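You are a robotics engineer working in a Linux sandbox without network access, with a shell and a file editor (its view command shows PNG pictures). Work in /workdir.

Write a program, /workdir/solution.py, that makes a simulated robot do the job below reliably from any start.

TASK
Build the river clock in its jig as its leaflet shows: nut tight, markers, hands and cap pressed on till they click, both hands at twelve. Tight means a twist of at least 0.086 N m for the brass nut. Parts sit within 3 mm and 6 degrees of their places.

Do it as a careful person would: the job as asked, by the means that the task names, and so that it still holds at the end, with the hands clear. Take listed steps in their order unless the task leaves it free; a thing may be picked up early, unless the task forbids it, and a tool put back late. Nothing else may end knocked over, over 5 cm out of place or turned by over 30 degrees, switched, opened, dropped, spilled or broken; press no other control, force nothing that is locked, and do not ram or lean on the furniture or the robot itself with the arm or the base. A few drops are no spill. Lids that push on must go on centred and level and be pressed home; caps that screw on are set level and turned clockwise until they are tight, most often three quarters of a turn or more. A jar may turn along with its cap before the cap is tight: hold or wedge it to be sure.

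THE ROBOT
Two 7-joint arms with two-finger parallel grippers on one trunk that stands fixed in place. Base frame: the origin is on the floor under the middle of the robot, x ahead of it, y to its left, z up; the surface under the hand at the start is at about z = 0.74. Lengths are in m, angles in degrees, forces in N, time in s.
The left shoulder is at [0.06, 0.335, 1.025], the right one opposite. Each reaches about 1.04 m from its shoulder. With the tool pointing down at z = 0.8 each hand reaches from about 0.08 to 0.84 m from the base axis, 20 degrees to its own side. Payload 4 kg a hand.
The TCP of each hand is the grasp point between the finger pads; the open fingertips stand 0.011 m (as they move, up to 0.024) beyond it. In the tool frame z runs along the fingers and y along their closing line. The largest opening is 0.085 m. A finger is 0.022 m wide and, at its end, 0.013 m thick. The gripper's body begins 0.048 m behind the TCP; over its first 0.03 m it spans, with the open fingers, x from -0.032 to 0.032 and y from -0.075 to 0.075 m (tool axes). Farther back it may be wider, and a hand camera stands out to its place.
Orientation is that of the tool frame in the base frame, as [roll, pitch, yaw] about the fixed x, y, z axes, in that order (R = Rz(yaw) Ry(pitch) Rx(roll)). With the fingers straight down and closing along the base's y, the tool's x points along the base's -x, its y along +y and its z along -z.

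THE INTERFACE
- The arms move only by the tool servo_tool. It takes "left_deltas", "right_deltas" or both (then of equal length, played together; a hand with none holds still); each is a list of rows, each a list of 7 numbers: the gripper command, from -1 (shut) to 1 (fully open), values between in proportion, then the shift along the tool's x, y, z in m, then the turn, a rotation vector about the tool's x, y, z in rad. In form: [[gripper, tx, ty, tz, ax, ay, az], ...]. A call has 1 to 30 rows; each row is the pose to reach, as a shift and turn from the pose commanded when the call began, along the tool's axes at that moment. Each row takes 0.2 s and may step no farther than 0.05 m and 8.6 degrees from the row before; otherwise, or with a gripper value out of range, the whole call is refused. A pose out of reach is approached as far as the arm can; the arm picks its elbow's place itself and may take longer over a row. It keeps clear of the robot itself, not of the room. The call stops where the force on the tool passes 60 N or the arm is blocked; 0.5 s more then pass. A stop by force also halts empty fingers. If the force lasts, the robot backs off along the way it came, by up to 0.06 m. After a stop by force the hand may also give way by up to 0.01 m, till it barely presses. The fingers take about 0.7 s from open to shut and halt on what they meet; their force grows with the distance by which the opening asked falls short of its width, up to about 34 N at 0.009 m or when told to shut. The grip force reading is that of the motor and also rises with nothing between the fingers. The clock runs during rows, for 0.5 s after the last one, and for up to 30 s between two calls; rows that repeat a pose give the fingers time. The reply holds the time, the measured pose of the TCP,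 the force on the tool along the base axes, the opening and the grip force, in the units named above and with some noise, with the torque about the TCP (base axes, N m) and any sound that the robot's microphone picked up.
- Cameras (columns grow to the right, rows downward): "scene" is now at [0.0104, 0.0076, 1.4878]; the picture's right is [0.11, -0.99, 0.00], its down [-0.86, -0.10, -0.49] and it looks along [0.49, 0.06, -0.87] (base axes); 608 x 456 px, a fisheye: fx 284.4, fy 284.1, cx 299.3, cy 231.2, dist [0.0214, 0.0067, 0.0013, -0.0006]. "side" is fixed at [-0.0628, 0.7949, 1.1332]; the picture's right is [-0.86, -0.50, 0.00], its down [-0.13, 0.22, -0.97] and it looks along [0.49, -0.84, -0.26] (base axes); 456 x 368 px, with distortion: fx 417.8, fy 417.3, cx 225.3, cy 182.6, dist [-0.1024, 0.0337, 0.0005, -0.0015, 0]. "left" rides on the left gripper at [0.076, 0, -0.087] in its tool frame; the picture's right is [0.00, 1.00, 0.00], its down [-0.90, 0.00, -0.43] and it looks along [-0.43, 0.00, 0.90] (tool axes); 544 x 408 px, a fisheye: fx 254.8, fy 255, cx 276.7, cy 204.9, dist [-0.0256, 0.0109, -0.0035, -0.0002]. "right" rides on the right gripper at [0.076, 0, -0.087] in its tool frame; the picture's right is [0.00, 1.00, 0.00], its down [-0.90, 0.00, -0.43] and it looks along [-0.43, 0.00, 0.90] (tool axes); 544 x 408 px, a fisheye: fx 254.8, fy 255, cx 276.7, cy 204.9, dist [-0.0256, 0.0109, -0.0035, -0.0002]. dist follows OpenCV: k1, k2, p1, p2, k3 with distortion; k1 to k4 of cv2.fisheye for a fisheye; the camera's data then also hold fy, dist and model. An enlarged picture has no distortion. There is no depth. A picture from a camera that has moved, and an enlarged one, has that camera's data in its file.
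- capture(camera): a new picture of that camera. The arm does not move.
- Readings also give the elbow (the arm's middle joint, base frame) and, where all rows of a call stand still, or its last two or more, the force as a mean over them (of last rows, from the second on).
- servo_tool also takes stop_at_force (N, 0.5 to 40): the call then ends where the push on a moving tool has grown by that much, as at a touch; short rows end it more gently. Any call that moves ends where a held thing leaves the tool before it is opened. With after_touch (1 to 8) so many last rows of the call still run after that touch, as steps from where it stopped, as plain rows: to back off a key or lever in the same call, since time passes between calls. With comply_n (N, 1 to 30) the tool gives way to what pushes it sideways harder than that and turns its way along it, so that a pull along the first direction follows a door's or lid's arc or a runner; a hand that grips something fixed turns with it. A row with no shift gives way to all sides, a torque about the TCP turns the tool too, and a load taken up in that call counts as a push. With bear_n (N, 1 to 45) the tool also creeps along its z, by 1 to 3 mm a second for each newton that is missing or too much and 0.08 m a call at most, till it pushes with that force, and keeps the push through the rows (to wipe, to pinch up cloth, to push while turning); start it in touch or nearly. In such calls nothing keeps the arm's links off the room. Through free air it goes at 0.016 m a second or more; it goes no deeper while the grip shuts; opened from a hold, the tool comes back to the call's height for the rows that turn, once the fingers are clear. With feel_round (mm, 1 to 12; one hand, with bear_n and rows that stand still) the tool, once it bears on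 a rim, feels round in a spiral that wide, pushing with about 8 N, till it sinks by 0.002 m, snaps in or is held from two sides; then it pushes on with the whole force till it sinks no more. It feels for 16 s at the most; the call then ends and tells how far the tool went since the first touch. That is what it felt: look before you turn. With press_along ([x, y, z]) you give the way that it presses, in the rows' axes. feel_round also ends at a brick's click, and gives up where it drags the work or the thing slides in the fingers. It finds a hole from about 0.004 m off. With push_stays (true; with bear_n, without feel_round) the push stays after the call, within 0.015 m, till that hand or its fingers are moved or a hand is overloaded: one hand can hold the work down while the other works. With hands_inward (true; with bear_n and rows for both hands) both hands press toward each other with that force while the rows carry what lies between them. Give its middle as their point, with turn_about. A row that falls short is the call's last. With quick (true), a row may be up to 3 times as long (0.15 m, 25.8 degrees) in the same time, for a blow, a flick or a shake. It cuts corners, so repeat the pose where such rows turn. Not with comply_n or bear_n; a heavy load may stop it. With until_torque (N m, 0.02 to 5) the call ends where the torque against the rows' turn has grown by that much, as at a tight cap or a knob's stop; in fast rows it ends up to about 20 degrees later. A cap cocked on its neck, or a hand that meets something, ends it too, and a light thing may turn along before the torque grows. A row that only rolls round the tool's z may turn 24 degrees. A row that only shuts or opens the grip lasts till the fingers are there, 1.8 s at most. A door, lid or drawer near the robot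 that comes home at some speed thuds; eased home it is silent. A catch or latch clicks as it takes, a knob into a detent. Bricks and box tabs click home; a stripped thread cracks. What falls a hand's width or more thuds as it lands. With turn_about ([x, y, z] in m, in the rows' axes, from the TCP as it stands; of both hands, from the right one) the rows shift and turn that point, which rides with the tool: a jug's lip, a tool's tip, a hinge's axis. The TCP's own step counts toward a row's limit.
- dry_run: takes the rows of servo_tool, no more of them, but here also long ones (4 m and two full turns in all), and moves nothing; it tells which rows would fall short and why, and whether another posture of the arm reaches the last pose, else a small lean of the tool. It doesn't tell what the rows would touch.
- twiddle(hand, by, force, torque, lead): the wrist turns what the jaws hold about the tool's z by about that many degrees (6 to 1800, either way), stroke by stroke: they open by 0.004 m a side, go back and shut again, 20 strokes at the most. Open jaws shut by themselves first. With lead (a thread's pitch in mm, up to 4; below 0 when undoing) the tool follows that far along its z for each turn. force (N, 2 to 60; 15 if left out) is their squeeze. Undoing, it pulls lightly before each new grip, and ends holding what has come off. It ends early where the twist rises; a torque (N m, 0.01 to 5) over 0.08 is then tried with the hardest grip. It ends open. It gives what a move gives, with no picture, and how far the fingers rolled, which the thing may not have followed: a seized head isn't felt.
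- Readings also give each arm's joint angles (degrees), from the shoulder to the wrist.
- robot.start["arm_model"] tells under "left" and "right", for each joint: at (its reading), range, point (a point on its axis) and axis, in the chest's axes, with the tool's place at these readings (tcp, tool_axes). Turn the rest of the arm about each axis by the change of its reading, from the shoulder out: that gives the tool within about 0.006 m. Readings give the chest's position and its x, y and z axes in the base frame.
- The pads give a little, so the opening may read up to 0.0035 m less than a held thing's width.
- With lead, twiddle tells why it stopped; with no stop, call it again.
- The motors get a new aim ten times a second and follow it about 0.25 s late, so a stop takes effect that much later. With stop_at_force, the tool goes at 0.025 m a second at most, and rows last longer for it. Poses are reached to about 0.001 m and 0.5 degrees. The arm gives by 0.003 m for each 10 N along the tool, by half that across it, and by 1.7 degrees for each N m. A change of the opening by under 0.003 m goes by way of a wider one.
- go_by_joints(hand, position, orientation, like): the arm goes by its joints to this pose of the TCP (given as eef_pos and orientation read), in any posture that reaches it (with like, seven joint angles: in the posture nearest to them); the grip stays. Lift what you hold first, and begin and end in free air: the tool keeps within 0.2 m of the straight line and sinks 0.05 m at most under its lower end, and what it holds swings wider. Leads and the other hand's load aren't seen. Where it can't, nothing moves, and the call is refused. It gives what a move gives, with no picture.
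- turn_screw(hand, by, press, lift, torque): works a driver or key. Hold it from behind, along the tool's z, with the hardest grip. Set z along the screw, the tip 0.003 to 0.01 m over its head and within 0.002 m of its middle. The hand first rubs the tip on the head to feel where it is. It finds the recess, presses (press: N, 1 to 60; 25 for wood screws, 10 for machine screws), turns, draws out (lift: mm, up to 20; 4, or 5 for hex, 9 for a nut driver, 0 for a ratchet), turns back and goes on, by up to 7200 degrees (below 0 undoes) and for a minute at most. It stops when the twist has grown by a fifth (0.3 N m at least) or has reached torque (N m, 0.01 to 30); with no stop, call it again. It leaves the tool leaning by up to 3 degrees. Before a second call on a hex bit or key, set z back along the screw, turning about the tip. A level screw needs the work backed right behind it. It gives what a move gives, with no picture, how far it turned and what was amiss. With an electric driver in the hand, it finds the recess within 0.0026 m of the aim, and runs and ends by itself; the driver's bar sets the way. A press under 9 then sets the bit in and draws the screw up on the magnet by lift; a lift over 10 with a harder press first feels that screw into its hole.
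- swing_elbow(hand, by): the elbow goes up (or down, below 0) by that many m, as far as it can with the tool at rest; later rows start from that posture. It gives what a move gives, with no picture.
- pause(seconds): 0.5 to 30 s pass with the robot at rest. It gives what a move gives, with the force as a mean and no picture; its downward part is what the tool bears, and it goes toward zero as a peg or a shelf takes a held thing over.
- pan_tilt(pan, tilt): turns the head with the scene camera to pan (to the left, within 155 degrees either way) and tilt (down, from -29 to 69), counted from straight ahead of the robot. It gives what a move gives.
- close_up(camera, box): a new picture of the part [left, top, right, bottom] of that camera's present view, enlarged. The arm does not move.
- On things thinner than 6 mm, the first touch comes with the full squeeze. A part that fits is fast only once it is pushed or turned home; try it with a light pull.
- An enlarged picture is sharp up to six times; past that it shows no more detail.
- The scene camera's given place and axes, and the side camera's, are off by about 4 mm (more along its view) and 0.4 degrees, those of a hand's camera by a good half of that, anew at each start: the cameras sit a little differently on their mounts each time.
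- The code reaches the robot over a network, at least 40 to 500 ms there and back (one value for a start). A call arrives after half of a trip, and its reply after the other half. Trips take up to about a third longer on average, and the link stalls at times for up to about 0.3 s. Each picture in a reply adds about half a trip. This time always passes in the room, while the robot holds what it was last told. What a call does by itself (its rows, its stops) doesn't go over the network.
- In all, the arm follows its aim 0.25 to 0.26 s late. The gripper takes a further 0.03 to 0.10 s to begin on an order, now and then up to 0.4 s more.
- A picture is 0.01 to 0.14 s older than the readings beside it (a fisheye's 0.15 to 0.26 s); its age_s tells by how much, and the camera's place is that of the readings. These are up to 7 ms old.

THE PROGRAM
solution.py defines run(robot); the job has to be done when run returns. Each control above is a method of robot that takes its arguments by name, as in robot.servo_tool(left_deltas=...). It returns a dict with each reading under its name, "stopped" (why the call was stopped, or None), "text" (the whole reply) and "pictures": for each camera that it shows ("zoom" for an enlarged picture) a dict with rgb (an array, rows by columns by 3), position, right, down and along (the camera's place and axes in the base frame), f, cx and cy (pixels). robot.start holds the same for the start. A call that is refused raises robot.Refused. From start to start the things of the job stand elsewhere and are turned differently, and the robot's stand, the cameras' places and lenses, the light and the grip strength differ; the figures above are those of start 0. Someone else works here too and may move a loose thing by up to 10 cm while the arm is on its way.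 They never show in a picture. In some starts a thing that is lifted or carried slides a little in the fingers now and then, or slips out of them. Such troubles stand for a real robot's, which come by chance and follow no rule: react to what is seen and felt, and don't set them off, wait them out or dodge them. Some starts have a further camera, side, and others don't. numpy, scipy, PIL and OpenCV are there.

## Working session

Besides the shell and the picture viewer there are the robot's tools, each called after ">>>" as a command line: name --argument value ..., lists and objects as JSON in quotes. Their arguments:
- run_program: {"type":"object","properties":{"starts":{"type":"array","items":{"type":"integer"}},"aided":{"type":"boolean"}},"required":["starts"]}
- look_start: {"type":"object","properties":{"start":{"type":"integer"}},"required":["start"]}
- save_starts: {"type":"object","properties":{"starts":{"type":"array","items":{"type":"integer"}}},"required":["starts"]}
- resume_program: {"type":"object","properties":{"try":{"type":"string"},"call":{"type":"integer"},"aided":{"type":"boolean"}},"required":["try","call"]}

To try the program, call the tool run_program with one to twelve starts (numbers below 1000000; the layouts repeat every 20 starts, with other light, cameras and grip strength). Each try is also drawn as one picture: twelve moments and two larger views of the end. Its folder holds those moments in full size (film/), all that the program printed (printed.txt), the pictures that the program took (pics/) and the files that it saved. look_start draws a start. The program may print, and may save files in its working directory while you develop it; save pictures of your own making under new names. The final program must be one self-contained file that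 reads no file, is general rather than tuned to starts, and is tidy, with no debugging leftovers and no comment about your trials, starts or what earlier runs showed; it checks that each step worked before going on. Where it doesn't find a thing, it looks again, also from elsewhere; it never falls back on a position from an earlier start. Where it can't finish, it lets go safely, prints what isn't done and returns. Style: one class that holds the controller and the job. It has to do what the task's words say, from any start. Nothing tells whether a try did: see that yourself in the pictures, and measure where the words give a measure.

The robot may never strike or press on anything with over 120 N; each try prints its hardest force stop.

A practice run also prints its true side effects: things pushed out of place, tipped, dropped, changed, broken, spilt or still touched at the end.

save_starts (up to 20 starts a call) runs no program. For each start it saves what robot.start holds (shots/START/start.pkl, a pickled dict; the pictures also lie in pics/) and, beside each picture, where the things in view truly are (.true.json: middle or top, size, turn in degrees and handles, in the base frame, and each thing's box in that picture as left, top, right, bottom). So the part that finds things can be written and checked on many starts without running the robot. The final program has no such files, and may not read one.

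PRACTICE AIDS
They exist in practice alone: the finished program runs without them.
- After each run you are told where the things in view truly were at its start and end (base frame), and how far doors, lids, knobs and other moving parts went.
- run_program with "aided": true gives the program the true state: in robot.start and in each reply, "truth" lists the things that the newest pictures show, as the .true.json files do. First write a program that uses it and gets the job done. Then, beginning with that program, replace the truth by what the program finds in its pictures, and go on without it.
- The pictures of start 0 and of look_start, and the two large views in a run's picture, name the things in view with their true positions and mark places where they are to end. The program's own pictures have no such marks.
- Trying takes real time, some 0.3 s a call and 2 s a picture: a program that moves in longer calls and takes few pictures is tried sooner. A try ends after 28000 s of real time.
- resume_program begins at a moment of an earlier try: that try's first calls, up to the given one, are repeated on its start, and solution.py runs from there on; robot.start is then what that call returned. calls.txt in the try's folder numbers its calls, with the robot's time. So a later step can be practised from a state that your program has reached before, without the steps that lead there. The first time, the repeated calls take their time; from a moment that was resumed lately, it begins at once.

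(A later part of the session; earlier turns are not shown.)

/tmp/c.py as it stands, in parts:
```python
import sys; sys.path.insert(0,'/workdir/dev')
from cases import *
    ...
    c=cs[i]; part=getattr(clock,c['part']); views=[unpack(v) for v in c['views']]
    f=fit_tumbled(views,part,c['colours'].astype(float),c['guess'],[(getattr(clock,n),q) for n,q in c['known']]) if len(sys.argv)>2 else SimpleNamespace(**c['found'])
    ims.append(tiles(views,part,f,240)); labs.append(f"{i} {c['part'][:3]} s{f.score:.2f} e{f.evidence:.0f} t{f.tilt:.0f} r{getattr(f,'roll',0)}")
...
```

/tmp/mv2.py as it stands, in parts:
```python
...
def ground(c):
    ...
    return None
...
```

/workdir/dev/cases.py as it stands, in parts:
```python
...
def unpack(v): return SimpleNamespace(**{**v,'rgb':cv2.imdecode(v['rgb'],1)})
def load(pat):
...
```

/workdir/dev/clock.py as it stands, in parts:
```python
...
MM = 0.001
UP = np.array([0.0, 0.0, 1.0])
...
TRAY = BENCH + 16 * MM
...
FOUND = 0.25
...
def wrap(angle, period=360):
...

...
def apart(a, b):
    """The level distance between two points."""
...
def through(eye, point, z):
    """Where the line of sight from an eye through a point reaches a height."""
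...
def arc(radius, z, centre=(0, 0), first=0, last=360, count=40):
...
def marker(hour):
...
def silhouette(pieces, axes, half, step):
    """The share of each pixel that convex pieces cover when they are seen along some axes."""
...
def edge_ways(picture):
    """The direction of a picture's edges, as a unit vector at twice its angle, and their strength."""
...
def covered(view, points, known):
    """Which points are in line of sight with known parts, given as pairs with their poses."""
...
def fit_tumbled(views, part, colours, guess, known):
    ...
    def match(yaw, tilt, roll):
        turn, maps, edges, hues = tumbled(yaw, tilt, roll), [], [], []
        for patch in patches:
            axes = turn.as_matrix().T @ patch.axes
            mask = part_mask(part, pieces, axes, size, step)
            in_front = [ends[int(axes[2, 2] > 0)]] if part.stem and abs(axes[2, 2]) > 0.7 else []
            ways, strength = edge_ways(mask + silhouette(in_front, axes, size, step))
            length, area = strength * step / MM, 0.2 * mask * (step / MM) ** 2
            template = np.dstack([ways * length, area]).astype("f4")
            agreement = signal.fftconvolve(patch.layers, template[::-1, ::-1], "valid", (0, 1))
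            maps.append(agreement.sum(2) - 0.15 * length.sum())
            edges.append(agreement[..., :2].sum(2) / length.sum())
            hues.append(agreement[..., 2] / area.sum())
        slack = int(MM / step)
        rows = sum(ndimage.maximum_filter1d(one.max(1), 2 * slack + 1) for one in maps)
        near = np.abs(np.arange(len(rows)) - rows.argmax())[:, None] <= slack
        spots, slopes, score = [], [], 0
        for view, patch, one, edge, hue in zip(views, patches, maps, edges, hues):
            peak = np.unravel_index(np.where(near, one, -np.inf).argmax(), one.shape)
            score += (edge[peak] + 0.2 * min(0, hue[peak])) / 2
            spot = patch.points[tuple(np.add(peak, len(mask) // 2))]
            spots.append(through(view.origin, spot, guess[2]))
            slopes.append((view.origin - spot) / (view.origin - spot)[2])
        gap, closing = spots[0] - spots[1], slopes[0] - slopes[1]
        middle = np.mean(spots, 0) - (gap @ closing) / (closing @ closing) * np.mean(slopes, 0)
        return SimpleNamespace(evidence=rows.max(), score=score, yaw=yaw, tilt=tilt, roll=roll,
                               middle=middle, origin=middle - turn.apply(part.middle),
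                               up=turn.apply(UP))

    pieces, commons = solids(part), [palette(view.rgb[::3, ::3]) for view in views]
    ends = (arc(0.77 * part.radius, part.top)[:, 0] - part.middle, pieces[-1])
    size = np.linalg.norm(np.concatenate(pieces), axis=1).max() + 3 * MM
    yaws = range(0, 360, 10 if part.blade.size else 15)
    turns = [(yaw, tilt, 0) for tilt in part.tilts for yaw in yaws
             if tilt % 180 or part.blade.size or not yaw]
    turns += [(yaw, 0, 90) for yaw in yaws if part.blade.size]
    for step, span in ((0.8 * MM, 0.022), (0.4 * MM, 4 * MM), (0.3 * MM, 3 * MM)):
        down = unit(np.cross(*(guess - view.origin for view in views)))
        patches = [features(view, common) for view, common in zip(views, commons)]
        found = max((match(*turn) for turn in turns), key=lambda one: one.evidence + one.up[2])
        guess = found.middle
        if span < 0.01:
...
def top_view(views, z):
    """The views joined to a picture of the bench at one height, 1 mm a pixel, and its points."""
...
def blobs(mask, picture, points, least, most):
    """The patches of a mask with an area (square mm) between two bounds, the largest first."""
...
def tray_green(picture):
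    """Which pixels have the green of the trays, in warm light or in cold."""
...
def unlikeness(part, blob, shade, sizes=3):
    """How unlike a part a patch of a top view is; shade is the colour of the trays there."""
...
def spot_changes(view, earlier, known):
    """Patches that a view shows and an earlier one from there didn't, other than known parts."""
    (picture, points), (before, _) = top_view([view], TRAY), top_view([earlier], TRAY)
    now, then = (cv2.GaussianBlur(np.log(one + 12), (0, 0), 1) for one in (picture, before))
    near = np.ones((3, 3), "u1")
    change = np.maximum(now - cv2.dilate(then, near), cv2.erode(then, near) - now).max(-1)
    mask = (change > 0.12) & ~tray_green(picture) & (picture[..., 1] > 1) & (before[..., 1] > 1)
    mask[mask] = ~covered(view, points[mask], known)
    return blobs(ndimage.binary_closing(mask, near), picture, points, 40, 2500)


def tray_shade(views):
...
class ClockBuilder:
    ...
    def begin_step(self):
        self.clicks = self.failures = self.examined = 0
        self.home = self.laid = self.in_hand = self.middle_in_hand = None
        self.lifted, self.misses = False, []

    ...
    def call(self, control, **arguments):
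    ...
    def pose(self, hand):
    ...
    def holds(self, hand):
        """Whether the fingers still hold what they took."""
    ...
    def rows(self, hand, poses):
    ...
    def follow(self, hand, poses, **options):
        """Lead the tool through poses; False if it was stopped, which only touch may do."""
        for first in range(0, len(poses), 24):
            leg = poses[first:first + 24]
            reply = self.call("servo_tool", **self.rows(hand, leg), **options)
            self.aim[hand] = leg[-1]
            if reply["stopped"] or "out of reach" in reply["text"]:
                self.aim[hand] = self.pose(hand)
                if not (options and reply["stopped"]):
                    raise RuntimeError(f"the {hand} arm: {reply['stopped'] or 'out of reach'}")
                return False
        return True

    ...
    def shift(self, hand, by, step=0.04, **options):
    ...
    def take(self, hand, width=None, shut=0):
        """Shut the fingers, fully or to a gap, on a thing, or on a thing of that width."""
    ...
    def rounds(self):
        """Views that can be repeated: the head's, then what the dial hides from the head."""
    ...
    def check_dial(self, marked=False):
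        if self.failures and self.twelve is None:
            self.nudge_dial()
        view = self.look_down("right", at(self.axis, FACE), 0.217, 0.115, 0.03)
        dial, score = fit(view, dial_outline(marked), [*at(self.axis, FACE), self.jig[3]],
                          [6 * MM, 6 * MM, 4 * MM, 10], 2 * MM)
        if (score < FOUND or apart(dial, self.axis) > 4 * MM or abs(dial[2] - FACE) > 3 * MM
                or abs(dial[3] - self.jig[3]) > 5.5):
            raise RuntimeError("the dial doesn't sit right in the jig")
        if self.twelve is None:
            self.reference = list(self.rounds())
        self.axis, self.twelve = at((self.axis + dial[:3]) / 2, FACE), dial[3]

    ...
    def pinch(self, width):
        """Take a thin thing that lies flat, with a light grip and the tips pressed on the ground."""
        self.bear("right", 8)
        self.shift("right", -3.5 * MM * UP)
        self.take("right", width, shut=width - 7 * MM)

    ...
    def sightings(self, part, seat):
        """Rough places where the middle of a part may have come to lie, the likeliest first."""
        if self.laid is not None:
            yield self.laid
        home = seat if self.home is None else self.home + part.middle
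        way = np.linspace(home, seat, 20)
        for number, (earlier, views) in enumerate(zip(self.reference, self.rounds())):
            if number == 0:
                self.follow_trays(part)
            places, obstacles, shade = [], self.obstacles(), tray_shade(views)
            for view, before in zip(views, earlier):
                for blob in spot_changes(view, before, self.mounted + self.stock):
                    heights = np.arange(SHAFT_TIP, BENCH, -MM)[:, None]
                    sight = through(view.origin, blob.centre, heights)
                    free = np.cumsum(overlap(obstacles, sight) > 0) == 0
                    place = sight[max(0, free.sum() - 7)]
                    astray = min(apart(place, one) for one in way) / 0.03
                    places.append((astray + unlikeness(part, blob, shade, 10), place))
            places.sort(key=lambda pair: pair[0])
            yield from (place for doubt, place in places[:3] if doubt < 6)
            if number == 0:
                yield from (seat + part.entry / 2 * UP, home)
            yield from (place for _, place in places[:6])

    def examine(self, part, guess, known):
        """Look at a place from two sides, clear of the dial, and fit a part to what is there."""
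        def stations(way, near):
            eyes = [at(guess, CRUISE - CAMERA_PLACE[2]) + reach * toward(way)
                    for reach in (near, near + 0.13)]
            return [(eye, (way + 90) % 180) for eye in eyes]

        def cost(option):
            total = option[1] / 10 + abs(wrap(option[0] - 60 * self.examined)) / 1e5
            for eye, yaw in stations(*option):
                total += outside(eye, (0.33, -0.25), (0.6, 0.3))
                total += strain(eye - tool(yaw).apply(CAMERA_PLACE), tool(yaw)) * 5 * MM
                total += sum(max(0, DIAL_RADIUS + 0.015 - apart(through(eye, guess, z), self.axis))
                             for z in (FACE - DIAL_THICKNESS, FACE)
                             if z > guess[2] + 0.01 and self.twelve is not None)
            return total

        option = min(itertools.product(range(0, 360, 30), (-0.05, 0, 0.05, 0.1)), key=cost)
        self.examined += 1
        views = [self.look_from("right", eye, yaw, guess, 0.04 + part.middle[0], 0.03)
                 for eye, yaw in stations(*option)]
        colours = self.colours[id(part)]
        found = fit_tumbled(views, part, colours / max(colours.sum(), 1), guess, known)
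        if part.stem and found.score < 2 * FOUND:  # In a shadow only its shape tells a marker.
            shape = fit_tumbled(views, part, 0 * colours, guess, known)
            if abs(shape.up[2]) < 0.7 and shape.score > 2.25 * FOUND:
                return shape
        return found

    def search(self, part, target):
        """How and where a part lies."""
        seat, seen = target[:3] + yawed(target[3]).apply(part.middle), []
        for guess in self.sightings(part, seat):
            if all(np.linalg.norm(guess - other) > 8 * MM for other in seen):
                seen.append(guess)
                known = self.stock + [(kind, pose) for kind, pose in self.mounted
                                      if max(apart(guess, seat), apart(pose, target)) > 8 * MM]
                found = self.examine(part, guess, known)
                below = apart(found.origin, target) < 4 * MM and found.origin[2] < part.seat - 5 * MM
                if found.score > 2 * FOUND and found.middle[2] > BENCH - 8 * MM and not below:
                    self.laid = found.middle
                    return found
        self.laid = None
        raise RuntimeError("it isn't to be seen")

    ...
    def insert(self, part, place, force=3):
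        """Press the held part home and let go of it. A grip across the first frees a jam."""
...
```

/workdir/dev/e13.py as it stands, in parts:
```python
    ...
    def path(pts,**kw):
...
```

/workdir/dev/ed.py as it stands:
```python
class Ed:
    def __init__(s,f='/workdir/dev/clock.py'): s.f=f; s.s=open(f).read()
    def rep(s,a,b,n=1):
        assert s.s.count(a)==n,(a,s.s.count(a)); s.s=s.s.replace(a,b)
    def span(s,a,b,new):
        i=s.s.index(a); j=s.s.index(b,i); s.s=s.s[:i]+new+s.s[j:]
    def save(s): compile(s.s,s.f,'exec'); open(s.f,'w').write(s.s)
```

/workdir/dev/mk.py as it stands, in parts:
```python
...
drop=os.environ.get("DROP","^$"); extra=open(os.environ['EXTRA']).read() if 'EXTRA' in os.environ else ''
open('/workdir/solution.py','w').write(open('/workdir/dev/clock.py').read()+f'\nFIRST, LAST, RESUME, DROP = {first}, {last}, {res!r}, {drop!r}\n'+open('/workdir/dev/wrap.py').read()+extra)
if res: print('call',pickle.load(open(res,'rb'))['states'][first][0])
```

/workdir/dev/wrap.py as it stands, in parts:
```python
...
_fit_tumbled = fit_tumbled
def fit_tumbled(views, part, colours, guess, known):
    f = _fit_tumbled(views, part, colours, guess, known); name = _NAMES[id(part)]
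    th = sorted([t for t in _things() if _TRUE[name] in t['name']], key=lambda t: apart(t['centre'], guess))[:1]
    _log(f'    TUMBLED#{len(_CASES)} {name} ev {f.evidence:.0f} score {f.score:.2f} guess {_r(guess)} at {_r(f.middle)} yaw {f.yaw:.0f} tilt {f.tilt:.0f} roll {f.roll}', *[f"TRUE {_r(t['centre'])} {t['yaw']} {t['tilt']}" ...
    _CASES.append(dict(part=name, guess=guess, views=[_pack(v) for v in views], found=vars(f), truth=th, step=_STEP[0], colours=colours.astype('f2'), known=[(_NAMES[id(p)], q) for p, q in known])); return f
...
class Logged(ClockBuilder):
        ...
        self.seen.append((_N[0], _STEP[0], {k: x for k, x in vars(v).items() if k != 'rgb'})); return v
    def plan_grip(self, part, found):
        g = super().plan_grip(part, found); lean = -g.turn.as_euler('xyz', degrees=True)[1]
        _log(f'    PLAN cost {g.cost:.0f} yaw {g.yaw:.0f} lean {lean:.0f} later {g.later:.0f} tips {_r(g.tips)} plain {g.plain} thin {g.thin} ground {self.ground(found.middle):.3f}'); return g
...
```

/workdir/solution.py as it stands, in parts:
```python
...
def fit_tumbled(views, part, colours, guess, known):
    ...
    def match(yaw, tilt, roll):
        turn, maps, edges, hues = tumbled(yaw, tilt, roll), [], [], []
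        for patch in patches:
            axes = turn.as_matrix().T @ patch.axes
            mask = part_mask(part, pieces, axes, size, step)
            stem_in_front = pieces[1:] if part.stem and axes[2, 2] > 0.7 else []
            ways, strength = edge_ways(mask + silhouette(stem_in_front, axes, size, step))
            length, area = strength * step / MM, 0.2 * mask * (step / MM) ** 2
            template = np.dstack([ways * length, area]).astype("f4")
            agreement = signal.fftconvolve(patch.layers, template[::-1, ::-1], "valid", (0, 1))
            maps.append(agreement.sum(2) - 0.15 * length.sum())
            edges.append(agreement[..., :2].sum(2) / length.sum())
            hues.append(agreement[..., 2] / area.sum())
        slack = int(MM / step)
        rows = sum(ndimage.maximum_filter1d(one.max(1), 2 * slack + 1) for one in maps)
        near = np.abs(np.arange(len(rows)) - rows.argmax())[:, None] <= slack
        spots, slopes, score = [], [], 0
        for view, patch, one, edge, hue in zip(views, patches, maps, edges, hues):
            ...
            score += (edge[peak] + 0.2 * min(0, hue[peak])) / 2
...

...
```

View /tmp/m.png

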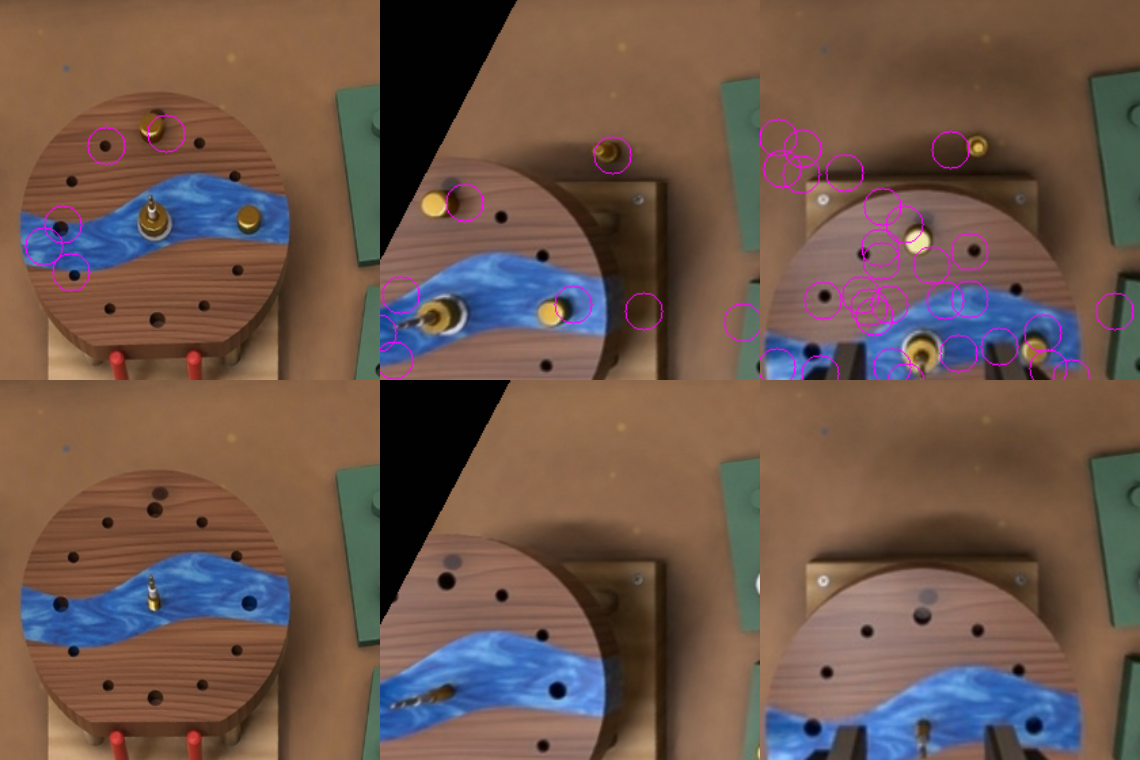

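```bash
cd /workdir; cat > /tmp/e.py <<'E'
import sys; sys.path.insert(0,'/workdir/dev')
from ed import Ed
e=Ed()
e.rep('''            in_front = [ends[int(axes[2, 2] > 0)]] if part.stem and abs(axes[2, 2]) > 0.7 else []
            ways, strength = edge_ways(mask + silhouette(in_front, axes, size, step))
''','''            stem_in_front = pieces[1:] if part.stem and axes[2, 2] > 0.7 else []
            ways, strength = edge_ways(mask + silhouette(stem_in_front, axes, size, step))
''')
e.rep('''    ends = (arc(0.77 * part.radius, part.top)[:, 0] - part.middle, pieces[-1])
''','')
e.rep('def fit_tumbled(views, part, colours, guess, known):','def fit_tumbled(views, part, colours, guess, known, tilts):')
e.rep('for tilt in part.tilts for yaw in yaws','for tilt in tilts for yaw in yaws')
e.span('''        colours = self.colours[id(part)]
        found = fit_tumbled''','''    def search(self''','''        colours = self.colours[id(part)] / max(self.colours[id(part)].sum(), 1)
        if not part.stem:
            return fit_tumbled(views, part, colours, guess, known, part.tilts)
        found = self.fit_marker(views, part, colours, guess, known)
        if found.score < 2 * FOUND:  # In a shadow only its shape tells a marker.
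            shape = fit_tumbled(views, part, 0 * colours, guess, known, part.tilts)
            if abs(shape.up[2]) < 0.7 and shape.score > 2.25 * FOUND:
                return shape
        return found

    def fit_marker(self, views, part, colours, guess, known):
        """How a marker lies. From above both its ends look alike, but its head's height differs."""
        erect, inverted = (fit_tumbled(views, part, colours, guess, known, tilts)
                           for tilts in (part.tilts[:6], part.tilts[6:]))
        if min(erect.up[2], -inverted.up[2]) < 0.8:
            return max(erect, inverted, key=lambda one: one.evidence)
        on_stem = erect.origin[2] - self.ground(erect.middle) > part.stem - 2 * MM
        return erect if on_stem or erect.score > inverted.score + 0.07 else inverted

''')
e.save()
w=Ed('/workdir/dev/wrap.py')
w.rep('''def fit_tumbled(views, part, colours, guess, known):
    f = _fit_tumbled(views, part, colours, guess, known); name''','''def fit_tumbled(views, part, colours, guess, known, tilts):
    f = _fit_tumbled(views, part, colours, guess, known, tilts)
    return f if _sys._getframe(1).f_code.co_name == '<genexpr>' else _note(f, views, part, colours, guess, known)
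def _note(f, views, part, colours, guess, known):
    name''')
w.rep('''    def plan_grip(self, part, found):''','''    def fit_marker(self, *a): return _note(super().fit_marker(*a), *a)
    def plan_grip(self, part, found):''')
w.save()
E
python3 /tmp/e.py; sed -i "s/for n,q in c\['known'\]\])/for n,q in c['known']],part.tilts)/" /tmp/c.py dev/cases.py; grep -n "fit_tumbled" /tmp/c.py dev/cases.py | cut -c1-220
cat > /tmp/cr.py <<'E'
# change records with the place where the part was then found
import sys,re,time; sys.path.insert(0,'/workdir/dev')
from cases import *
recs=[]
for pat in ('047_*','049_*','050_*','051_*','052_*'):
  for d in sorted(glob.glob('/workdir/runs/'+pat)):
    try: L=open(d+'/trace.txt').read().split('\n'); D=pickle.load(open(d+'/dev.pkl','rb'))
    except Exception: continue
    ch=D.get('changes',[]); k=0; pend=[]
    for i,l in enumerate(L):
        if 'CHANGES' in l: pend.append(k); k+=1
        elif 'PLAN' in l:
            t=[x for x in L[max(0,i-3):i] if 'TUMBLED' in x][-1]
            p=np.array([float(v) for v in re.search(r' at \[([^\]]*)\]',t).group(1).split()])/1000
            if pend: recs.append((d.split('/')[-1],t.split()[1],p,[ch[j] for j in pend[-5:]]))
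            pend=[]
        elif l.startswith(('==','!!')): pend=[]
ch=pickle.load(open('/workdir/runs/052_start53/dev.pkl','rb'))['changes']
recs.append(('052_start53','BRASS',np.array([.569,.029,.749]),ch[-5:]))
print(len(recs)); pickle.dump(recs,open('/tmp/recs.pkl','wb'))
E
python3 /tmp/cr.py
```

```text
/tmp/c.py:6:    f=fit_tumbled(views,part,c['colours'].astype(float),c['guess'],[(getattr(clock,n),q) for n,q in c['known']],part.tilts) if len(sys.argv)>2 else SimpleNamespace(**c['found'])
dev/cases.py:25:        f=fit_tumbled(views,part,c['colours'].astype(float),c['guess'],[(getattr(clock,n),q) for n,q in c['known']],part.tilts) if a[3] else SimpleNamespace(**c['found'])
120
```

```bash
cd /workdir; cat > /tmp/ce.py <<'E'
import sys; sys.path.insert(0,'/workdir/dev')
from cases import *
from multiprocessing import Pool
cv2.setNumThreads(1)
recs=pickle.load(open('/tmp/recs.pkl','rb'))
def new(view, earlier, known, size=41, thr=0.12):
    (picture, points), (before, _) = top_view([view], TRAY), top_view([earlier], TRAY)
    now, then = (cv2.GaussianBlur(np.log(one + 12), (0, 0), 1) for one in (picture, before))
    shade = cv2.medianBlur((128 + 100 * (now - then)).clip(0, 255).astype("u1"), size)
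    now -= (shade - 128.0) / 100
    near = np.ones((3, 3), "u1")
    change = np.maximum(now - cv2.dilate(then, near), cv2.erode(then, near) - now).max(-1)
    mask = (change > thr) & ~tray_green(picture) & (picture[..., 1] > 1) & (before[..., 1] > 1)
    mask[mask] = ~covered(view, points[mask], known)
    return blobs(ndimage.binary_closing(mask, near), picture, points, 40, 2500)
V={'old':spot_changes,'m41':new,'m61':partial(new,size=61),'m41t16':partial(new,thr=0.16)}
def one(r):
    run,name,p,chs=r; part=getattr(clock,name); out={}
    vs=[(unpack(c['view']),unpack(c['earlier']),[(getattr(clock,n),q) for n,q in c['known']]) for c in chs]
    shade=tray_shade([v[0] for v in vs])
    for k,f in V.items():
        good,bad=[],[]
        for v,e,known in vs:
            t=through(v.origin,p,TRAY)
            for b in f(v,e,known):
                u=unlikeness(part,b,shade,10); d=apart(b.centre,t)
                (good if d<0.016 else bad).append((u+min(d,0.0)/0.03,d))
        if not good: out[k]=(None,len(bad)); continue
        u,d=min(good); out[k]=(sum(x<u for x,dd in bad if dd<0.15),len(bad),u,d*1000)
    return run,name,len(chs),out
if __name__=='__main__':
    res=Pool(2).map(one,recs)
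    for k in V:
        o=[r[3][k] for r in res]; h=[x for x in o if x[0] is not None]
        print(k,'miss',len(o)-len(h),'rank>0',sum(x[0]>0 for x in h),'rank>2',sum(x[0]>2 for x in h),'bad',np.mean([x[1] for x in o]).round(1),'u',np.median([x[2] for x in h]).round(2),np.percentile([x[2] for x in h],90).round(2),'d',np.mean([x[3] for x in h]).round(1))
    for r in res:
        if any(x[0] is None or x[0]>2 for x in r[3].values()): print(r[:3],{k:x[0] for k,x in r[3].items()})
E
time python3 /tmp/ce.py
```

```text
old miss 18 rank>0 16 rank>2 12 bad 15.4 u 1.39 3.36 d 4.2
m41 miss 17 rank>0 12 rank>2 12 bad 15.1 u 1.23 2.99 d 4.0
m61 miss 17 rank>0 11 rank>2 11 bad 14.7 u 1.25 3.03 d 4.0
m41t16 miss 18 rank>0 13 rank>2 8 bad 12.4 u 1.11 2.51 d 3.6
('047_start1009', 'MAPLE', 3) {'old': None, 'm41': None, 'm61': None, 'm41t16': None}
('047_start1009', 'MAPLE', 4) {'old': np.int64(4), 'm41': np.int64(8), 'm61': np.int64(7), 'm41t16': np.int64(6)}
('047_start1009', 'MAPLE', 4) {'old': None, 'm41': None, 'm61': None, 'm41t16': None}
('047_start1009', 'MAPLE', 3) {'old': None, 'm41': None, 'm61': None, 'm41t16': None}
('047_start1009', 'MAPLE', 4) {'old': None, 'm41': None, 'm61': None, 'm41t16': None}
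('049_start1009', 'MAPLE', 3) {'old': None, 'm41': None, 'm61': None, 'm41t16': None}
('049_start31', 'MAPLE', 3) {'old': np.int64(6), 'm41': np.int64(5), 'm61': np.int64(7), 'm41t16': np.int64(10)}
('049_start31', 'MAPLE', 3) {'old': np.int64(10), 'm41': np.int64(9), 'm61': np.int64(9), 'm41t16': np.int64(3)}
('049_start31', 'MAPLE', 3) {'old': 0, 'm41': 0, 'm61': 0, 'm41t16': None}
('049_start34', 'MINUTE', 3) {'old': None, 'm41': None, 'm61': None, 'm41t16': None}
('049_start34', 'CAP', 5) {'old': np.int64(39), 'm41': np.int64(37), 'm61': np.int64(42), 'm41t16': np.int64(36)}
('049_start34', 'CAP', 5) {'old': np.int64(35), 'm41': np.int64(39), 'm61': np.int64(43), 'm41t16': np.int64(44)}
('049_start34', 'CAP', 5) {'old': np.int64(21), 'm41': np.int64(0), 'm61': np.int64(0), 'm41t16': np.int64(0)}
('049_start35', 'MAPLE', 3) {'old': None, 'm41': None, 'm61': None, 'm41t16': None}
('049_start35', 'MAPLE', 3) {'old': None, 'm41': None, 'm61': None, 'm41t16': None}
('049_start35', 'MAPLE', 4) {'old': np.int64(3), 'm41': np.int64(3), 'm61': np.int64(4), 'm41t16': np.int64(1)}
('049_start36', 'BRASS', 3) {'old': None, 'm41': None, 'm61': None, 'm41t16': None}
('049_start36', 'HOUR', 3) {'old': None, 'm41': None, 'm61': None, 'm41t16': None}
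('049_start36', 'MINUTE', 3) {'old': None, 'm41': np.int64(6), 'm61': np.int64(0), 'm41t16': np.int64(0)}
('049_start36', 'CAP', 3) {'old': np.int64(5), 'm41': np.int64(5), 'm61': np.int64(5), 'm41t16': np.int64(1)}
('049_start37', 'MAPLE', 4) {'old': np.int64(21), 'm41': np.int64(16), 'm61': np.int64(16), 'm41t16': np.int64(13)}
('049_start38', 'CAP', 3) {'old': np.int64(16), 'm41': np.int64(11), 'm61': np.int64(10), 'm41t16': np.int64(9)}
('049_start38', 'CAP', 3) {'old': np.int64(26), 'm41': np.int64(31), 'm61': np.int64(28), 'm41t16': np.int64(23)}
('050_start52', 'NUT', 3) {'old': None, 'm41': None, 'm61': None, 'm41t16': None}
('050_start52', 'NUT', 3) {'old': None, 'm41': None, 'm61': None, 'm41t16': None}
('050_start52', 'NUT', 3) {'old': None, 'm41': None, 'm61': None, 'm41t16': None}
('050_start52', 'NUT', 3) {'old': None, 'm41': None, 'm61': None, 'm41t16': None}
('050_start52', 'NUT', 3) {'old': None, 'm41': None, 'm61': None, 'm41t16': None}
('050_start52', 'NUT', 3) {'old': None, 'm41': None, 'm61': None, 'm41t16': None}
('050_start52', 'NUT', 3) {'old': None, 'm41': None, 'm61': None, 'm41t16': None}
('052_start56', 'BRASS', 3) {'old': np.int64(2), 'm41': np.int64(3), 'm61': np.int64(3), 'm41t16': np.int64(2)}
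('052_start53', 'BRASS', 5) {'old': np.int64(9), 'm41': np.int64(0), 'm61': np.int64(0), 'm41t16': np.int64(0)}
real	7m3.686s
user	12m12.913s
sys	1m31.640s
```

```bash
cd /workdir; grep -h -E "^PINCH 10 7 7 7|^PINCH 10 10 7 7" runs/052_start6*/trace.txt; grep -n -E "^== |^!!|TUMBLED|PLAN|DROP" runs/052_start54/trace.txt | sed -n '22,75p' | cut -c1-150
```

```text
PINCH 10 7 7 7 : f0 8.3 f1 10.3 z 766.8 o1 22.4 o2 22.4 g 16.0
PINCH 10 10 7 7 : f0 6.8 f1 9.9 z 765.6 o1 21.3 o2 18.9 g 0.4
PINCH 10 7 7 7 : f0 9.8 f1 11.3 z 764.5 o1 21.3 o2 21.3 g 11.8
PINCH 10 10 7 7 : f0 7.5 f1 9.6 z 766.1 o1 21.1 o2 21.1 g 12.1
PINCH 10 7 7 7 : f0 9.1 f1 11.4 z 765.1 o1 21.2 o2 21.2 g 11.5
PINCH 10 10 7 7 : f0 13.0 f1 14.5 z 765.3 o1 21.2 o2 21.2 g 12.1
PINCH 10 10 7 7 : f0 8.5 f1 11.6 z 765.8 o1 21.5 o2 21.5 g 22.4
PINCH 10 7 7 7 : f0 11.0 f1 10.7 z 766.1 o1 21.1 o2 21.1 g 23.5
PINCH 10 10 7 7 : f0 10.8 f1 12.1 z 766.3 o1 21.2 o2 21.2 g 22.5
PINCH 10 7 7 7 : f0 9.2 f1 11.1 z 765.1 o1 21.4 o2 21.4 g 23.4
PINCH 10 7 7 7 : f0 12.2 f1 11.9 z 765.7 o1 21.0 o2 21.0 g 23.1
PINCH 10 10 7 7 : f0 12.6 f1 13.7 z 765.4 o1 21.0 o2 21.0 g 22.3
PINCH 10 7 7 7 : f0 9.0 f1 9.4 z 765.6 o1 21.0 o2 21.0 g 14.4
PINCH 10 10 7 7 : f0 10.8 f1 12.5 z 766.9 o1 21.4 o2 21.4 g 13.0
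PINCH 10 7 7 7 : f0 9.4 f1 10.7 z 765.7 o1 21.3 o2 21.3 g 12.7
PINCH 10 10 7 7 : f0 10.7 f1 12.7 z 764.9 o1 21.2 o2 21.2 g 12.7
PINCH 10 10 7 7 : f0 11.5 f1 10.3 z 765.8 o1 21.3 o2 21.3 g 14.7
PINCH 10 7 7 7 : f0 10.0 f1 10.7 z 766.0 o1 21.3 o2 21.3 g 15.0
PINCH 10 7 7 7 : f0 11.0 f1 10.9 z 766.0 o1 21.3 o2 21.3 g 19.7
PINCH 10 10 7 7 : f0 12.0 f1 12.5 z 764.7 o1 21.3 o2 21.3 g 19.1
PINCH 10 10 7 7 : f0 10.6 f1 11.1 z 765.4 o1 21.0 o2 21.0 g 20.3
PINCH 10 7 7 7 : f0 11.6 f1 11.8 z 766.4 o1 21.4 o2 21.4 g 19.4
PINCH 10 7 7 7 : f0 11.0 f1 12.0 z 765.4 o1 21.3 o2 21.3 g 17.5
PINCH 10 10 7 7 : f0 11.3 f1 13.8 z 764.8 o1 21.2 o2 21.2 g 18.8
PINCH 10 10 7 7 : f0 9.2 f1 10.7 z 765.3 o1 26.0 o2 26.0 g 21.5
PINCH 10 7 7 7 : f0 9.6 f1 10.0 z 765.5 o1 25.9 o2 25.9 g 22.8
PINCH 10 10 7 7 : f0 9.5 f1 10.8 z 764.7 o1 26.0 o2 26.0 g 20.6
PINCH 10 7 7 7 : f0 10.7 f1 11.8 z 765.2 o1 26.0 o2 26.0 g 19.8
PINCH 10 7 7 7 : f0 10.1 f1 11.7 z 765.9 o1 26.0 o2 26.0 g 20.6
PINCH 10 10 7 7 : f0 11.5 f1 15.2 z 765.6 o1 26.2 o2 26.2 g 21.3
351:== step 21 dial check after call 419
355:== step 22 hour hand after call 423
361:    DROP at [525.8 -192.1 796.0]
365:!!  hour hand RuntimeError('forced drop')
373:    TUMBLED#0 HOUR ev 285 score 0.73 guess [536.3 -211.4 755.0] at [539.9 -208.7 751.4] yaw 350 tilt 0 roll 0
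374:    PLAN cost 3 yaw -10 lean -0 later 0 tips [524.6 -206.0 748.0] plain True thin False ground 0.748
380:    DROP at [465.1 71.0 891.0]
384:!!  hour hand RuntimeError('forced drop')
391:    TUMBLED#1 HOUR ev 67 score 0.37 guess [485.5 62.3 832.0] at [487.5 68.0 823.5] yaw 16 tilt 0 roll 90
394:    TUMBLED#2 HOUR ev -13 score 0.26 guess [490.2 10.5 832.0] at [502.1 33.2 826.4] yaw 94 tilt 0 roll -90
397:    TUMBLED#3 HOUR ev 124 score 0.50 guess [480.5 71.0 840.5] at [487.9 70.9 834.2] yaw 18 tilt 12 roll -90
400:    TUMBLED#4 HOUR ev -33 score 0.24 guess [555.6 -268.4 759.2] at [565.6 -308.6 752.3] yaw 80 tilt 0 roll 90
403:    TUMBLED#5 HOUR ev -11 score 0.27 guess [514.5 32.4 832.0] at [500.7 32.0 823.4] yaw 90 tilt 0 roll -90
406:    TUMBLED#6 HOUR ev 20 score 0.21 guess [512.2 94.7 832.0] at [496.2 74.9 846.2] yaw 18 tilt 12 roll -90
409:    TUMBLED#7 HOUR ev 25 score 0.24 guess [522.9 59.1 832.0] at [490.4 68.3 836.6] yaw 16 tilt 12 roll 90
414:    TUMBLED#8 HOUR ev -12 score 0.22 guess [458.4 26.6 832.0] at [457.2 53.7 827.8] yaw 280 tilt 12 roll -90
417:    TUMBLED#9 HOUR ev -29 score 0.21 guess [521.5 25.7 832.0] at [503.1 30.6 826.3] yaw 84 tilt 12 roll 90
420:    TUMBLED#10 HOUR ev 38 score 0.29 guess [518.5 85.1 832.0] at [492.3 68.8 832.3] yaw 20 tilt -6 roll 90
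423:    TUMBLED#11 HOUR ev -18 score 0.10 guess [530.6 54.6 832.0] at [508.7 72.0 830.4] yaw 188 tilt -12 roll -90
426:    TUMBLED#12 HOUR ev -27 score 0.15 guess [410.5 52.7 832.0] at [405.7 52.9 825.2] yaw 266 tilt 12 roll 90
429:    TUMBLED#13 HOUR ev -21 score 0.21 guess [414.7 86.5 832.0] at [399.9 87.5 829.3] yaw 90 tilt -6 roll 90
435:    TUMBLED#14 HOUR ev -16 score 0.18 guess [488.9 -0.5 832.0] at [469.9 6.6 804.9] yaw 90 tilt -6 roll -90
438:    TUMBLED#15 HOUR ev 59 score 0.34 guess [498.7 51.9 832.0] at [486.8 67.1 825.6] yaw 20 tilt 0 roll 90
441:    TUMBLED#16 HOUR ev 95 score 0.39 guess [472.7 101.2 832.0] at [485.6 66.6 835.6] yaw 20 tilt 12 roll 90
444:    TUMBLED#17 HOUR ev 15 score 0.28 guess [447.0 90.0 832.0] at [449.5 79.1 820.4] yaw 110 tilt -6 roll 90
447:    TUMBLED#18 HOUR ev 59 score 0.36 guess [460.5 51.8 832.0] at [487.6 67.9 829.6] yaw 20 tilt 12 roll 90
450:    TUMBLED#19 HOUR ev -24 score 0.25 guess [475.1 123.5 832.0] at [470.7 116.8 823.4] yaw 284 tilt 0 roll 90
451:!!  hour hand RuntimeError("it isn't to be seen")
458:    TUMBLED#20 HOUR ev 100 score 0.38 guess [484.9 62.4 832.0] at [486.4 69.6 833.7] yaw 24 tilt 12 roll -90
461:    TUMBLED#21 HOUR ev 6 score 0.30 guess [490.3 10.3 832.0] at [499.1 32.2 832.9] yaw 90 tilt -6 roll 90
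464:    TUMBLED#22 HOUR ev 112 score 0.44 guess [480.5 71.0 840.5] at [484.8 70.5 834.0] yaw 18 tilt 12 roll -90
468:    TUMBLED#23 HOUR ev 14 score 0.44 guess [555.6 -268.4 759.2] at [545.1 -261.1 756.1] yaw 266 tilt 0 roll 90
471:    TUMBLED#24 HOUR ev -30 score 0.22 guess [514.5 32.4 832.0] at [500.9 30.1 828.3] yaw 88 tilt 6 roll -90
474:    TUMBLED#25 HOUR ev 122 score 0.40 guess [512.0 94.4 832.0] at [486.8 70.5 833.1] yaw 24 tilt 12 roll -90
477:    TUMBLED#26 HOUR ev -13 score 0.21 guess [460.9 119.5 832.0] at [470.0 116.0 824.1] yaw 286 tilt 12 roll 90
482:    TUMBLED#27 HOUR ev -55 score 0.15 guess [492.4 0.1 832.0] at [497.6 -30.9 732.2] yaw 0 tilt -6 roll 90
485:    TUMBLED#28 HOUR ev -17 score 0.30 guess [455.0 -7.9 832.0] at [455.9 1.2 819.8] yaw 82 tilt -12 roll 90
488:    TUMBLED#29 HOUR ev 4 score 0.35 guess [459.2 24.7 832.0] at [459.2 19.5 822.0] yaw 264 tilt 0 roll -90
491:    TUMBLED#30 HOUR ev -12 score 0.29 guess [486.3 -21.0 828.0] at [479.2 -18.9 740.0] yaw 0 tilt 6 roll 90
494:    TUMBLED#31 HOUR ev 11 score 0.19 guess [530.8 55.1 832.0] at [504.5 72.4 830.0] yaw 194 tilt -12 roll -90
499:    TUMBLED#32 HOUR ev 117 score 0.42 guess [481.0 96.2 832.0] at [487.0 68.9 831.5] yaw 26 tilt 12 roll -90
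502:    TUMBLED#33 HOUR ev 57 score 0.32 guess [459.0 50.4 832.0] at [486.2 67.9 831.6] yaw 16 tilt 12 roll 90
505:    TUMBLED#34 HOUR ev 50 score 0.29 guess [501.2 52.6 832.0] at [485.5 71.6 833.1] yaw 18 tilt 12 roll -90
508:    TUMBLED#35 HOUR ev 16 score 0.31 guess [446.7 93.0 832.0] at [446.5 84.6 812.6] yaw 110 tilt -6 roll 90
511:    TUMBLED#36 HOUR ev -7 score 0.36 guess [505.0 -31.3 747.0] at [503.6 -21.3 801.6] yaw 0 tilt -6 roll 90
512:!!  hour hand RuntimeError("it isn't to be seen")
513:!!  hour hand RuntimeError('test time is over')
514:!!  hour hand RuntimeError('test time is over')
515:!!  hour hand RuntimeError('test time is over')
516:!!  hour hand RuntimeError('test time is over')
517:!!  hour hand RuntimeError('test time is over')
518:== step 23 clearing the right hand after call 615
520:== step 24 clearing the left hand after call 616
```

```bash
cd /workdir; cat > /tmp/e.py <<'E'
import sys; sys.path.insert(0,'/workdir/dev')
from ed import Ed
e=Ed()
e.rep('''    near = np.ones((3, 3), "u1")
    change =''','''    shadows = cv2.medianBlur((128 + 100 * (now - then)).clip(0, 255).astype("u1"), 61)
    now, near = now - (shadows - 128.0) / 100, np.ones((3, 3), "u1")
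    change =''')
e.rep('(change > 0.12)','(change > 0.14)')
e.rep('''        if self.twelve is None:
            self.reference = list(self.rounds())
''','''        self.reference = list(self.rounds())
''')
e.rep('self.home = self.laid = self.in_hand = self.middle_in_hand = None','self.home = self.laid = self.trail = self.in_hand = self.middle_in_hand = None')
e.rep('''            leg = poses[first:first + 24]
            reply = self.call("servo_tool", **self.rows(hand, leg), **options)
            self.aim[hand] = leg[-1]
''','''            leg, start, held = poses[first:first + 24], self.pose(hand)[0], self.holds(hand)
            reply = self.call("servo_tool", **self.rows(hand, leg), **options)
            self.aim[hand] = leg[-1]
            if held:
                self.trail = np.linspace(start, self.pose(hand)[0], 20)
''')
e.rep('        way = np.linspace(home, seat, 20)\n','        way = np.linspace(home, seat, 20) if self.trail is None else self.trail\n')
e.rep('''        self.shift("right", -3.5 * MM * UP)
        self.take("right", width, shut=width - 7 * MM)''','''        self.shift("right", -7 * MM * UP)
        self.take("right", shut=width - 7 * MM)''')
e.save()
E
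python3 /tmp/e.py; python3 /tmp/c.py "052:54#1,052:54#3,052:54#16,052:54#22,052:54#25,052:54#32"; sed -n '376,390p' runs/052_start54/trace.txt | cut -c1-180
```

```text
    FIT#75 see<grasp score 0.64 at [526.1 -206.3 748.0] yaw -11.2 d [1.5 -0.3 0.0] -1.2
446 t1273.4 settle<descend r [526.0 -207.0 773.7] 179.9,0.2,-10.8 F[-0.4 0.1 -0.1] op24.7
447 t1274.9 grip<take r [526.1 -206.9 774.0] 180.1,0.0,-11.4 F[0.3 0.1 0.8] op13.4
448 t1276.9 rise<bring r [524.7 -205.4 796.2] 180.1,0.1,-11.4 F[0.0 0.3 -0.5] op13.4
    DROP at [465.1 71.0 891.0]
450 t1284.2 settle<bring r [464.4 71.4 892.6] 179.9,0.0,0.3 F[-0.1 0.7 0.5] op21.5
451 t1286.2 rise<settle r [464.8 71.0 911.7] 179.9,0.0,0.3 F[-0.1 0.2 -0.2] op21.5
453 t1289.0 grip<settle r [464.8 71.0 911.4] 179.9,0.0,0.3 F[0.5 0.0 0.2] op0.0
!!  hour hand RuntimeError('forced drop')
454 t1293.4 park<head_views r [449.7 -270.8 1039.9] 179.9,-0.2,90.2 F[0.3 0.3 -0.3] op30.0
    CHANGES [514.5 133.0] [501.7 141.1]
    CHANGES [541.1 68.8] [505.6 0.2] [512.3 134.5] [582.8 65.3] [573.5 35.5] [570.9 105.0] [546.4 11.1] [479.5 122.5]
    CHANGES [506.4 0.1] [546.0 11.5] [720.5 -427.5] [474.9 8.3]
458 t1303.7 settle<travel r [480.4 -29.0 914.1] 180.1,0.0,119.7 F[0.1 0.1 0.5] op30.0
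460 t1307.8 settle<travel r [593.3 36.1 914.2] 180.1,0.0,119.7 F[0.4 0.0 -0.3] op30.0
```

View /tmp/m.png

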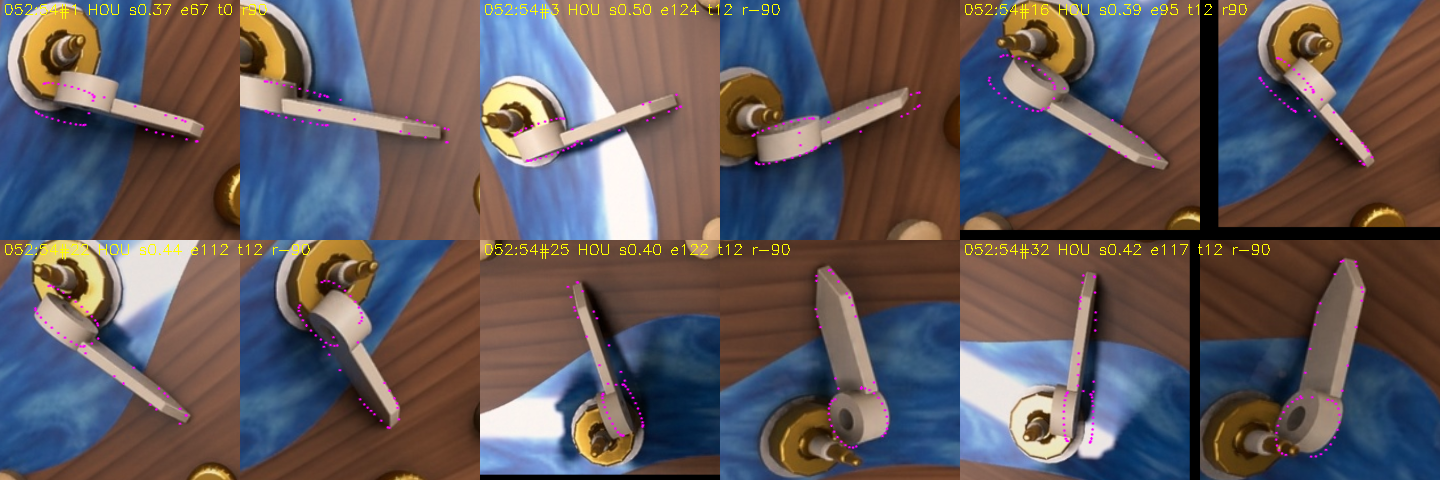

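```bash
cd /workdir; cat > /tmp/e.py <<'E'
import sys; sys.path.insert(0,'/workdir/dev')
from ed import Ed
e=Ed()
e.rep('''    turns += [(yaw, 0, 90) for yaw in yaws if part.blade.size]
''','''    turns += [(yaw, tilt, 90) for tilt in (0, 20) for yaw in yaws if part.blade.size]
''')
e.save()
E
python3 /tmp/e.py; python3 /tmp/c.py "052:54#1,052:54#3,052:54#16,052:54#22,052:54#25,052:54#32" refit; grep -n -E "^== |^!!|TUMBLED|PLAN|DROP" runs/052_start55/trace.txt | sed -n '23,95p' | cut -c1-150
```

```text
352:== step 22 hour hand after call 414
358:    DROP at [498.6 -63.5 814.9]
362:!!  hour hand RuntimeError('forced drop')
370:    TUMBLED#0 HOUR ev 315 score 0.81 guess [498.4 -62.4 747.0] at [503.3 -59.9 743.8] yaw 0 tilt 0 roll 0
371:    PLAN cost 84 yaw -15 lean -30 later -20 tips [480.9 -58.1 745.5] plain False thin False ground 0.740
381:!!  hour hand RuntimeError('the fingers missed it')
388:    TUMBLED#1 HOUR ev 9 score 0.37 guess [503.3 -59.9 743.8] at [525.8 -57.1 741.9] yaw 170 tilt 0 roll 0
395:    TUMBLED#2 HOUR ev 310 score 0.77 guess [551.5 -61.9 747.0] at [556.1 -59.8 745.5] yaw 0 tilt 0 roll 0
396:    PLAN cost 53 yaw -15 lean -20 later -20 tips [540.0 -59.6 743.8] plain False thin False ground 0.740
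406:!!  hour hand RuntimeError('the right arm: stopped in row 3 (right hand): the held thing left the tool; the commanded pose is now the measured one
416:    TUMBLED#3 HOUR ev 317 score 0.80 guess [545.1 -60.7 747.0] at [548.4 -59.5 743.1] yaw 320 tilt 0 roll 0
417:    PLAN cost 6 yaw -40 lean -0 later -0 tips [536.5 -49.6 740.0] plain True thin False ground 0.740
424:    DROP at [515.9 -14.0 891.4]
428:!!  hour hand RuntimeError('forced drop')
435:    TUMBLED#4 HOUR ev 312 score 0.78 guess [511.1 -38.1 747.0] at [516.5 -37.2 743.9] yaw 330 tilt 0 roll 0
436:    PLAN cost 193 yaw -30 lean -0 later 0 tips [526.4 -43.0 740.0] plain False thin True ground 0.740
456:    TUMBLED#5 HOUR ev 303 score 0.81 guess [396.9 -191.9 761.0] at [397.3 -190.8 755.8] yaw 124 tilt 0 roll 0
457:    PLAN cost 1 yaw 124 lean -0 later 0 tips [406.0 -203.7 754.0] plain True thin False ground 0.754
462:    DROP at [404.4 -204.1 795.7]
466:!!  hour hand RuntimeError('forced drop')
474:    TUMBLED#6 HOUR ev -44 score 0.21 guess [454.0 3.2 832.0] at [466.7 -25.3 810.6] yaw 0 tilt 6 roll 90
477:    TUMBLED#7 HOUR ev 309 score 0.79 guess [394.0 -195.0 761.0] at [397.4 -191.9 755.9] yaw 124 tilt 0 roll 0
478:    PLAN cost 1 yaw 124 lean -0 later 0 tips [406.1 -204.8 754.0] plain True thin False ground 0.754
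494:== step 23 minute hand after call 566
501:    DROP at [489.9 -46.1 890.3]
505:!!  minute hand RuntimeError('forced drop')
512:    TUMBLED#8 MINUTE ev 168 score 0.61 guess [494.8 -52.8 747.0] at [498.7 -47.2 745.3] yaw 90 tilt 6 roll -90
513:    PLAN cost 21 yaw 90 lean -0 later 0 tips [498.7 -72.9 740.0] plain False thin False ground 0.740
529:    TUMBLED#9 MINUTE ev 213 score 0.70 guess [392.1 -187.1 761.0] at [387.8 -189.7 759.3] yaw 118 tilt 6 roll -90
530:    PLAN cost 30 yaw 118 lean -40 later 0 tips [400.6 -213.9 761.1] plain False thin False ground 0.754
553:    TUMBLED#10 MINUTE ev 252 score 0.78 guess [401.7 -185.0 761.0] at [395.0 -184.2 758.0] yaw 94 tilt 6 roll -90
554:    PLAN cost 14 yaw 94 lean -0 later 0 tips [396.5 -206.4 754.0] plain True thin False ground 0.754
570:    TUMBLED#11 MINUTE ev 204 score 0.70 guess [392.1 -187.1 761.0] at [387.9 -188.6 760.8] yaw 120 tilt 6 roll -90
571:    PLAN cost 11 yaw 120 lean -0 later 0 tips [399.0 -207.9 754.0] plain True thin False ground 0.754
584:!!  minute hand RuntimeError("it won't stand up")
588:    TUMBLED#12 MINUTE ev 218 score 0.70 guess [392.1 -187.1 761.0] at [386.1 -192.0 757.7] yaw 120 tilt 0 roll -90
589:    PLAN cost 31 yaw 120 lean -0 later 0 tips [397.3 -211.4 754.0] plain True thin False ground 0.754
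605:    TUMBLED#13 MINUTE ev 226 score 0.72 guess [393.2 -186.2 761.0] at [387.4 -188.8 759.8] yaw 120 tilt 6 roll -90
606:    PLAN cost 11 yaw 120 lean -0 later 0 tips [398.5 -208.1 754.0] plain True thin False ground 0.754
622:    TUMBLED#14 MINUTE ev 219 score 0.70 guess [392.1 -187.1 761.0] at [388.4 -190.2 759.4] yaw 120 tilt 6 roll -90
623:    PLAN cost 11 yaw 120 lean -0 later 0 tips [399.5 -209.5 754.0] plain True thin False ground 0.754
639:    TUMBLED#15 MINUTE ev 214 score 0.68 guess [392.1 -187.0 761.0] at [387.8 -190.0 759.1] yaw 118 tilt 6 roll -90
640:    PLAN cost 30 yaw 118 lean -40 later 0 tips [400.6 -214.0 761.1] plain False thin False ground 0.754
660:!!  minute hand RuntimeError("it won't stand up")
664:    TUMBLED#16 MINUTE ev 260 score 0.80 guess [401.8 -185.0 761.0] at [396.0 -184.5 757.8] yaw 94 tilt 6 roll -90
665:    PLAN cost 14 yaw 94 lean -0 later 0 tips [397.5 -206.7 754.0] plain True thin False ground 0.754
681:    TUMBLED#17 MINUTE ev 230 score 0.75 guess [392.1 -187.1 761.0] at [386.6 -190.6 759.4] yaw 120 tilt 0 roll -90
682:    PLAN cost 31 yaw 120 lean -0 later 0 tips [397.8 -210.0 754.0] plain True thin False ground 0.754
698:    TUMBLED#18 MINUTE ev 227 score 0.74 guess [393.2 -186.2 761.0] at [386.6 -187.7 760.6] yaw 120 tilt 6 roll -90
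699:    PLAN cost 11 yaw 120 lean -0 later 0 tips [397.7 -207.0 754.0] plain True thin False ground 0.754
715:    TUMBLED#19 MINUTE ev 232 score 0.74 guess [392.1 -187.1 761.0] at [388.6 -189.2 759.0] yaw 120 tilt 6 roll -90
716:    PLAN cost 11 yaw 120 lean -0 later 0 tips [399.8 -208.5 754.0] plain True thin False ground 0.754
729:!!  minute hand RuntimeError("it won't stand up")
730:!!  minute hand RuntimeError('test time is over')
731:!!  minute hand RuntimeError('test time is over')
732:!!  minute hand RuntimeError('test time is over')
733:!!  minute hand RuntimeError('test time is over')
734:!!  minute hand RuntimeError('test time is over')
735:== step 24 clearing the right hand after call 834
738:== step 25 clearing the left hand after call 837
```

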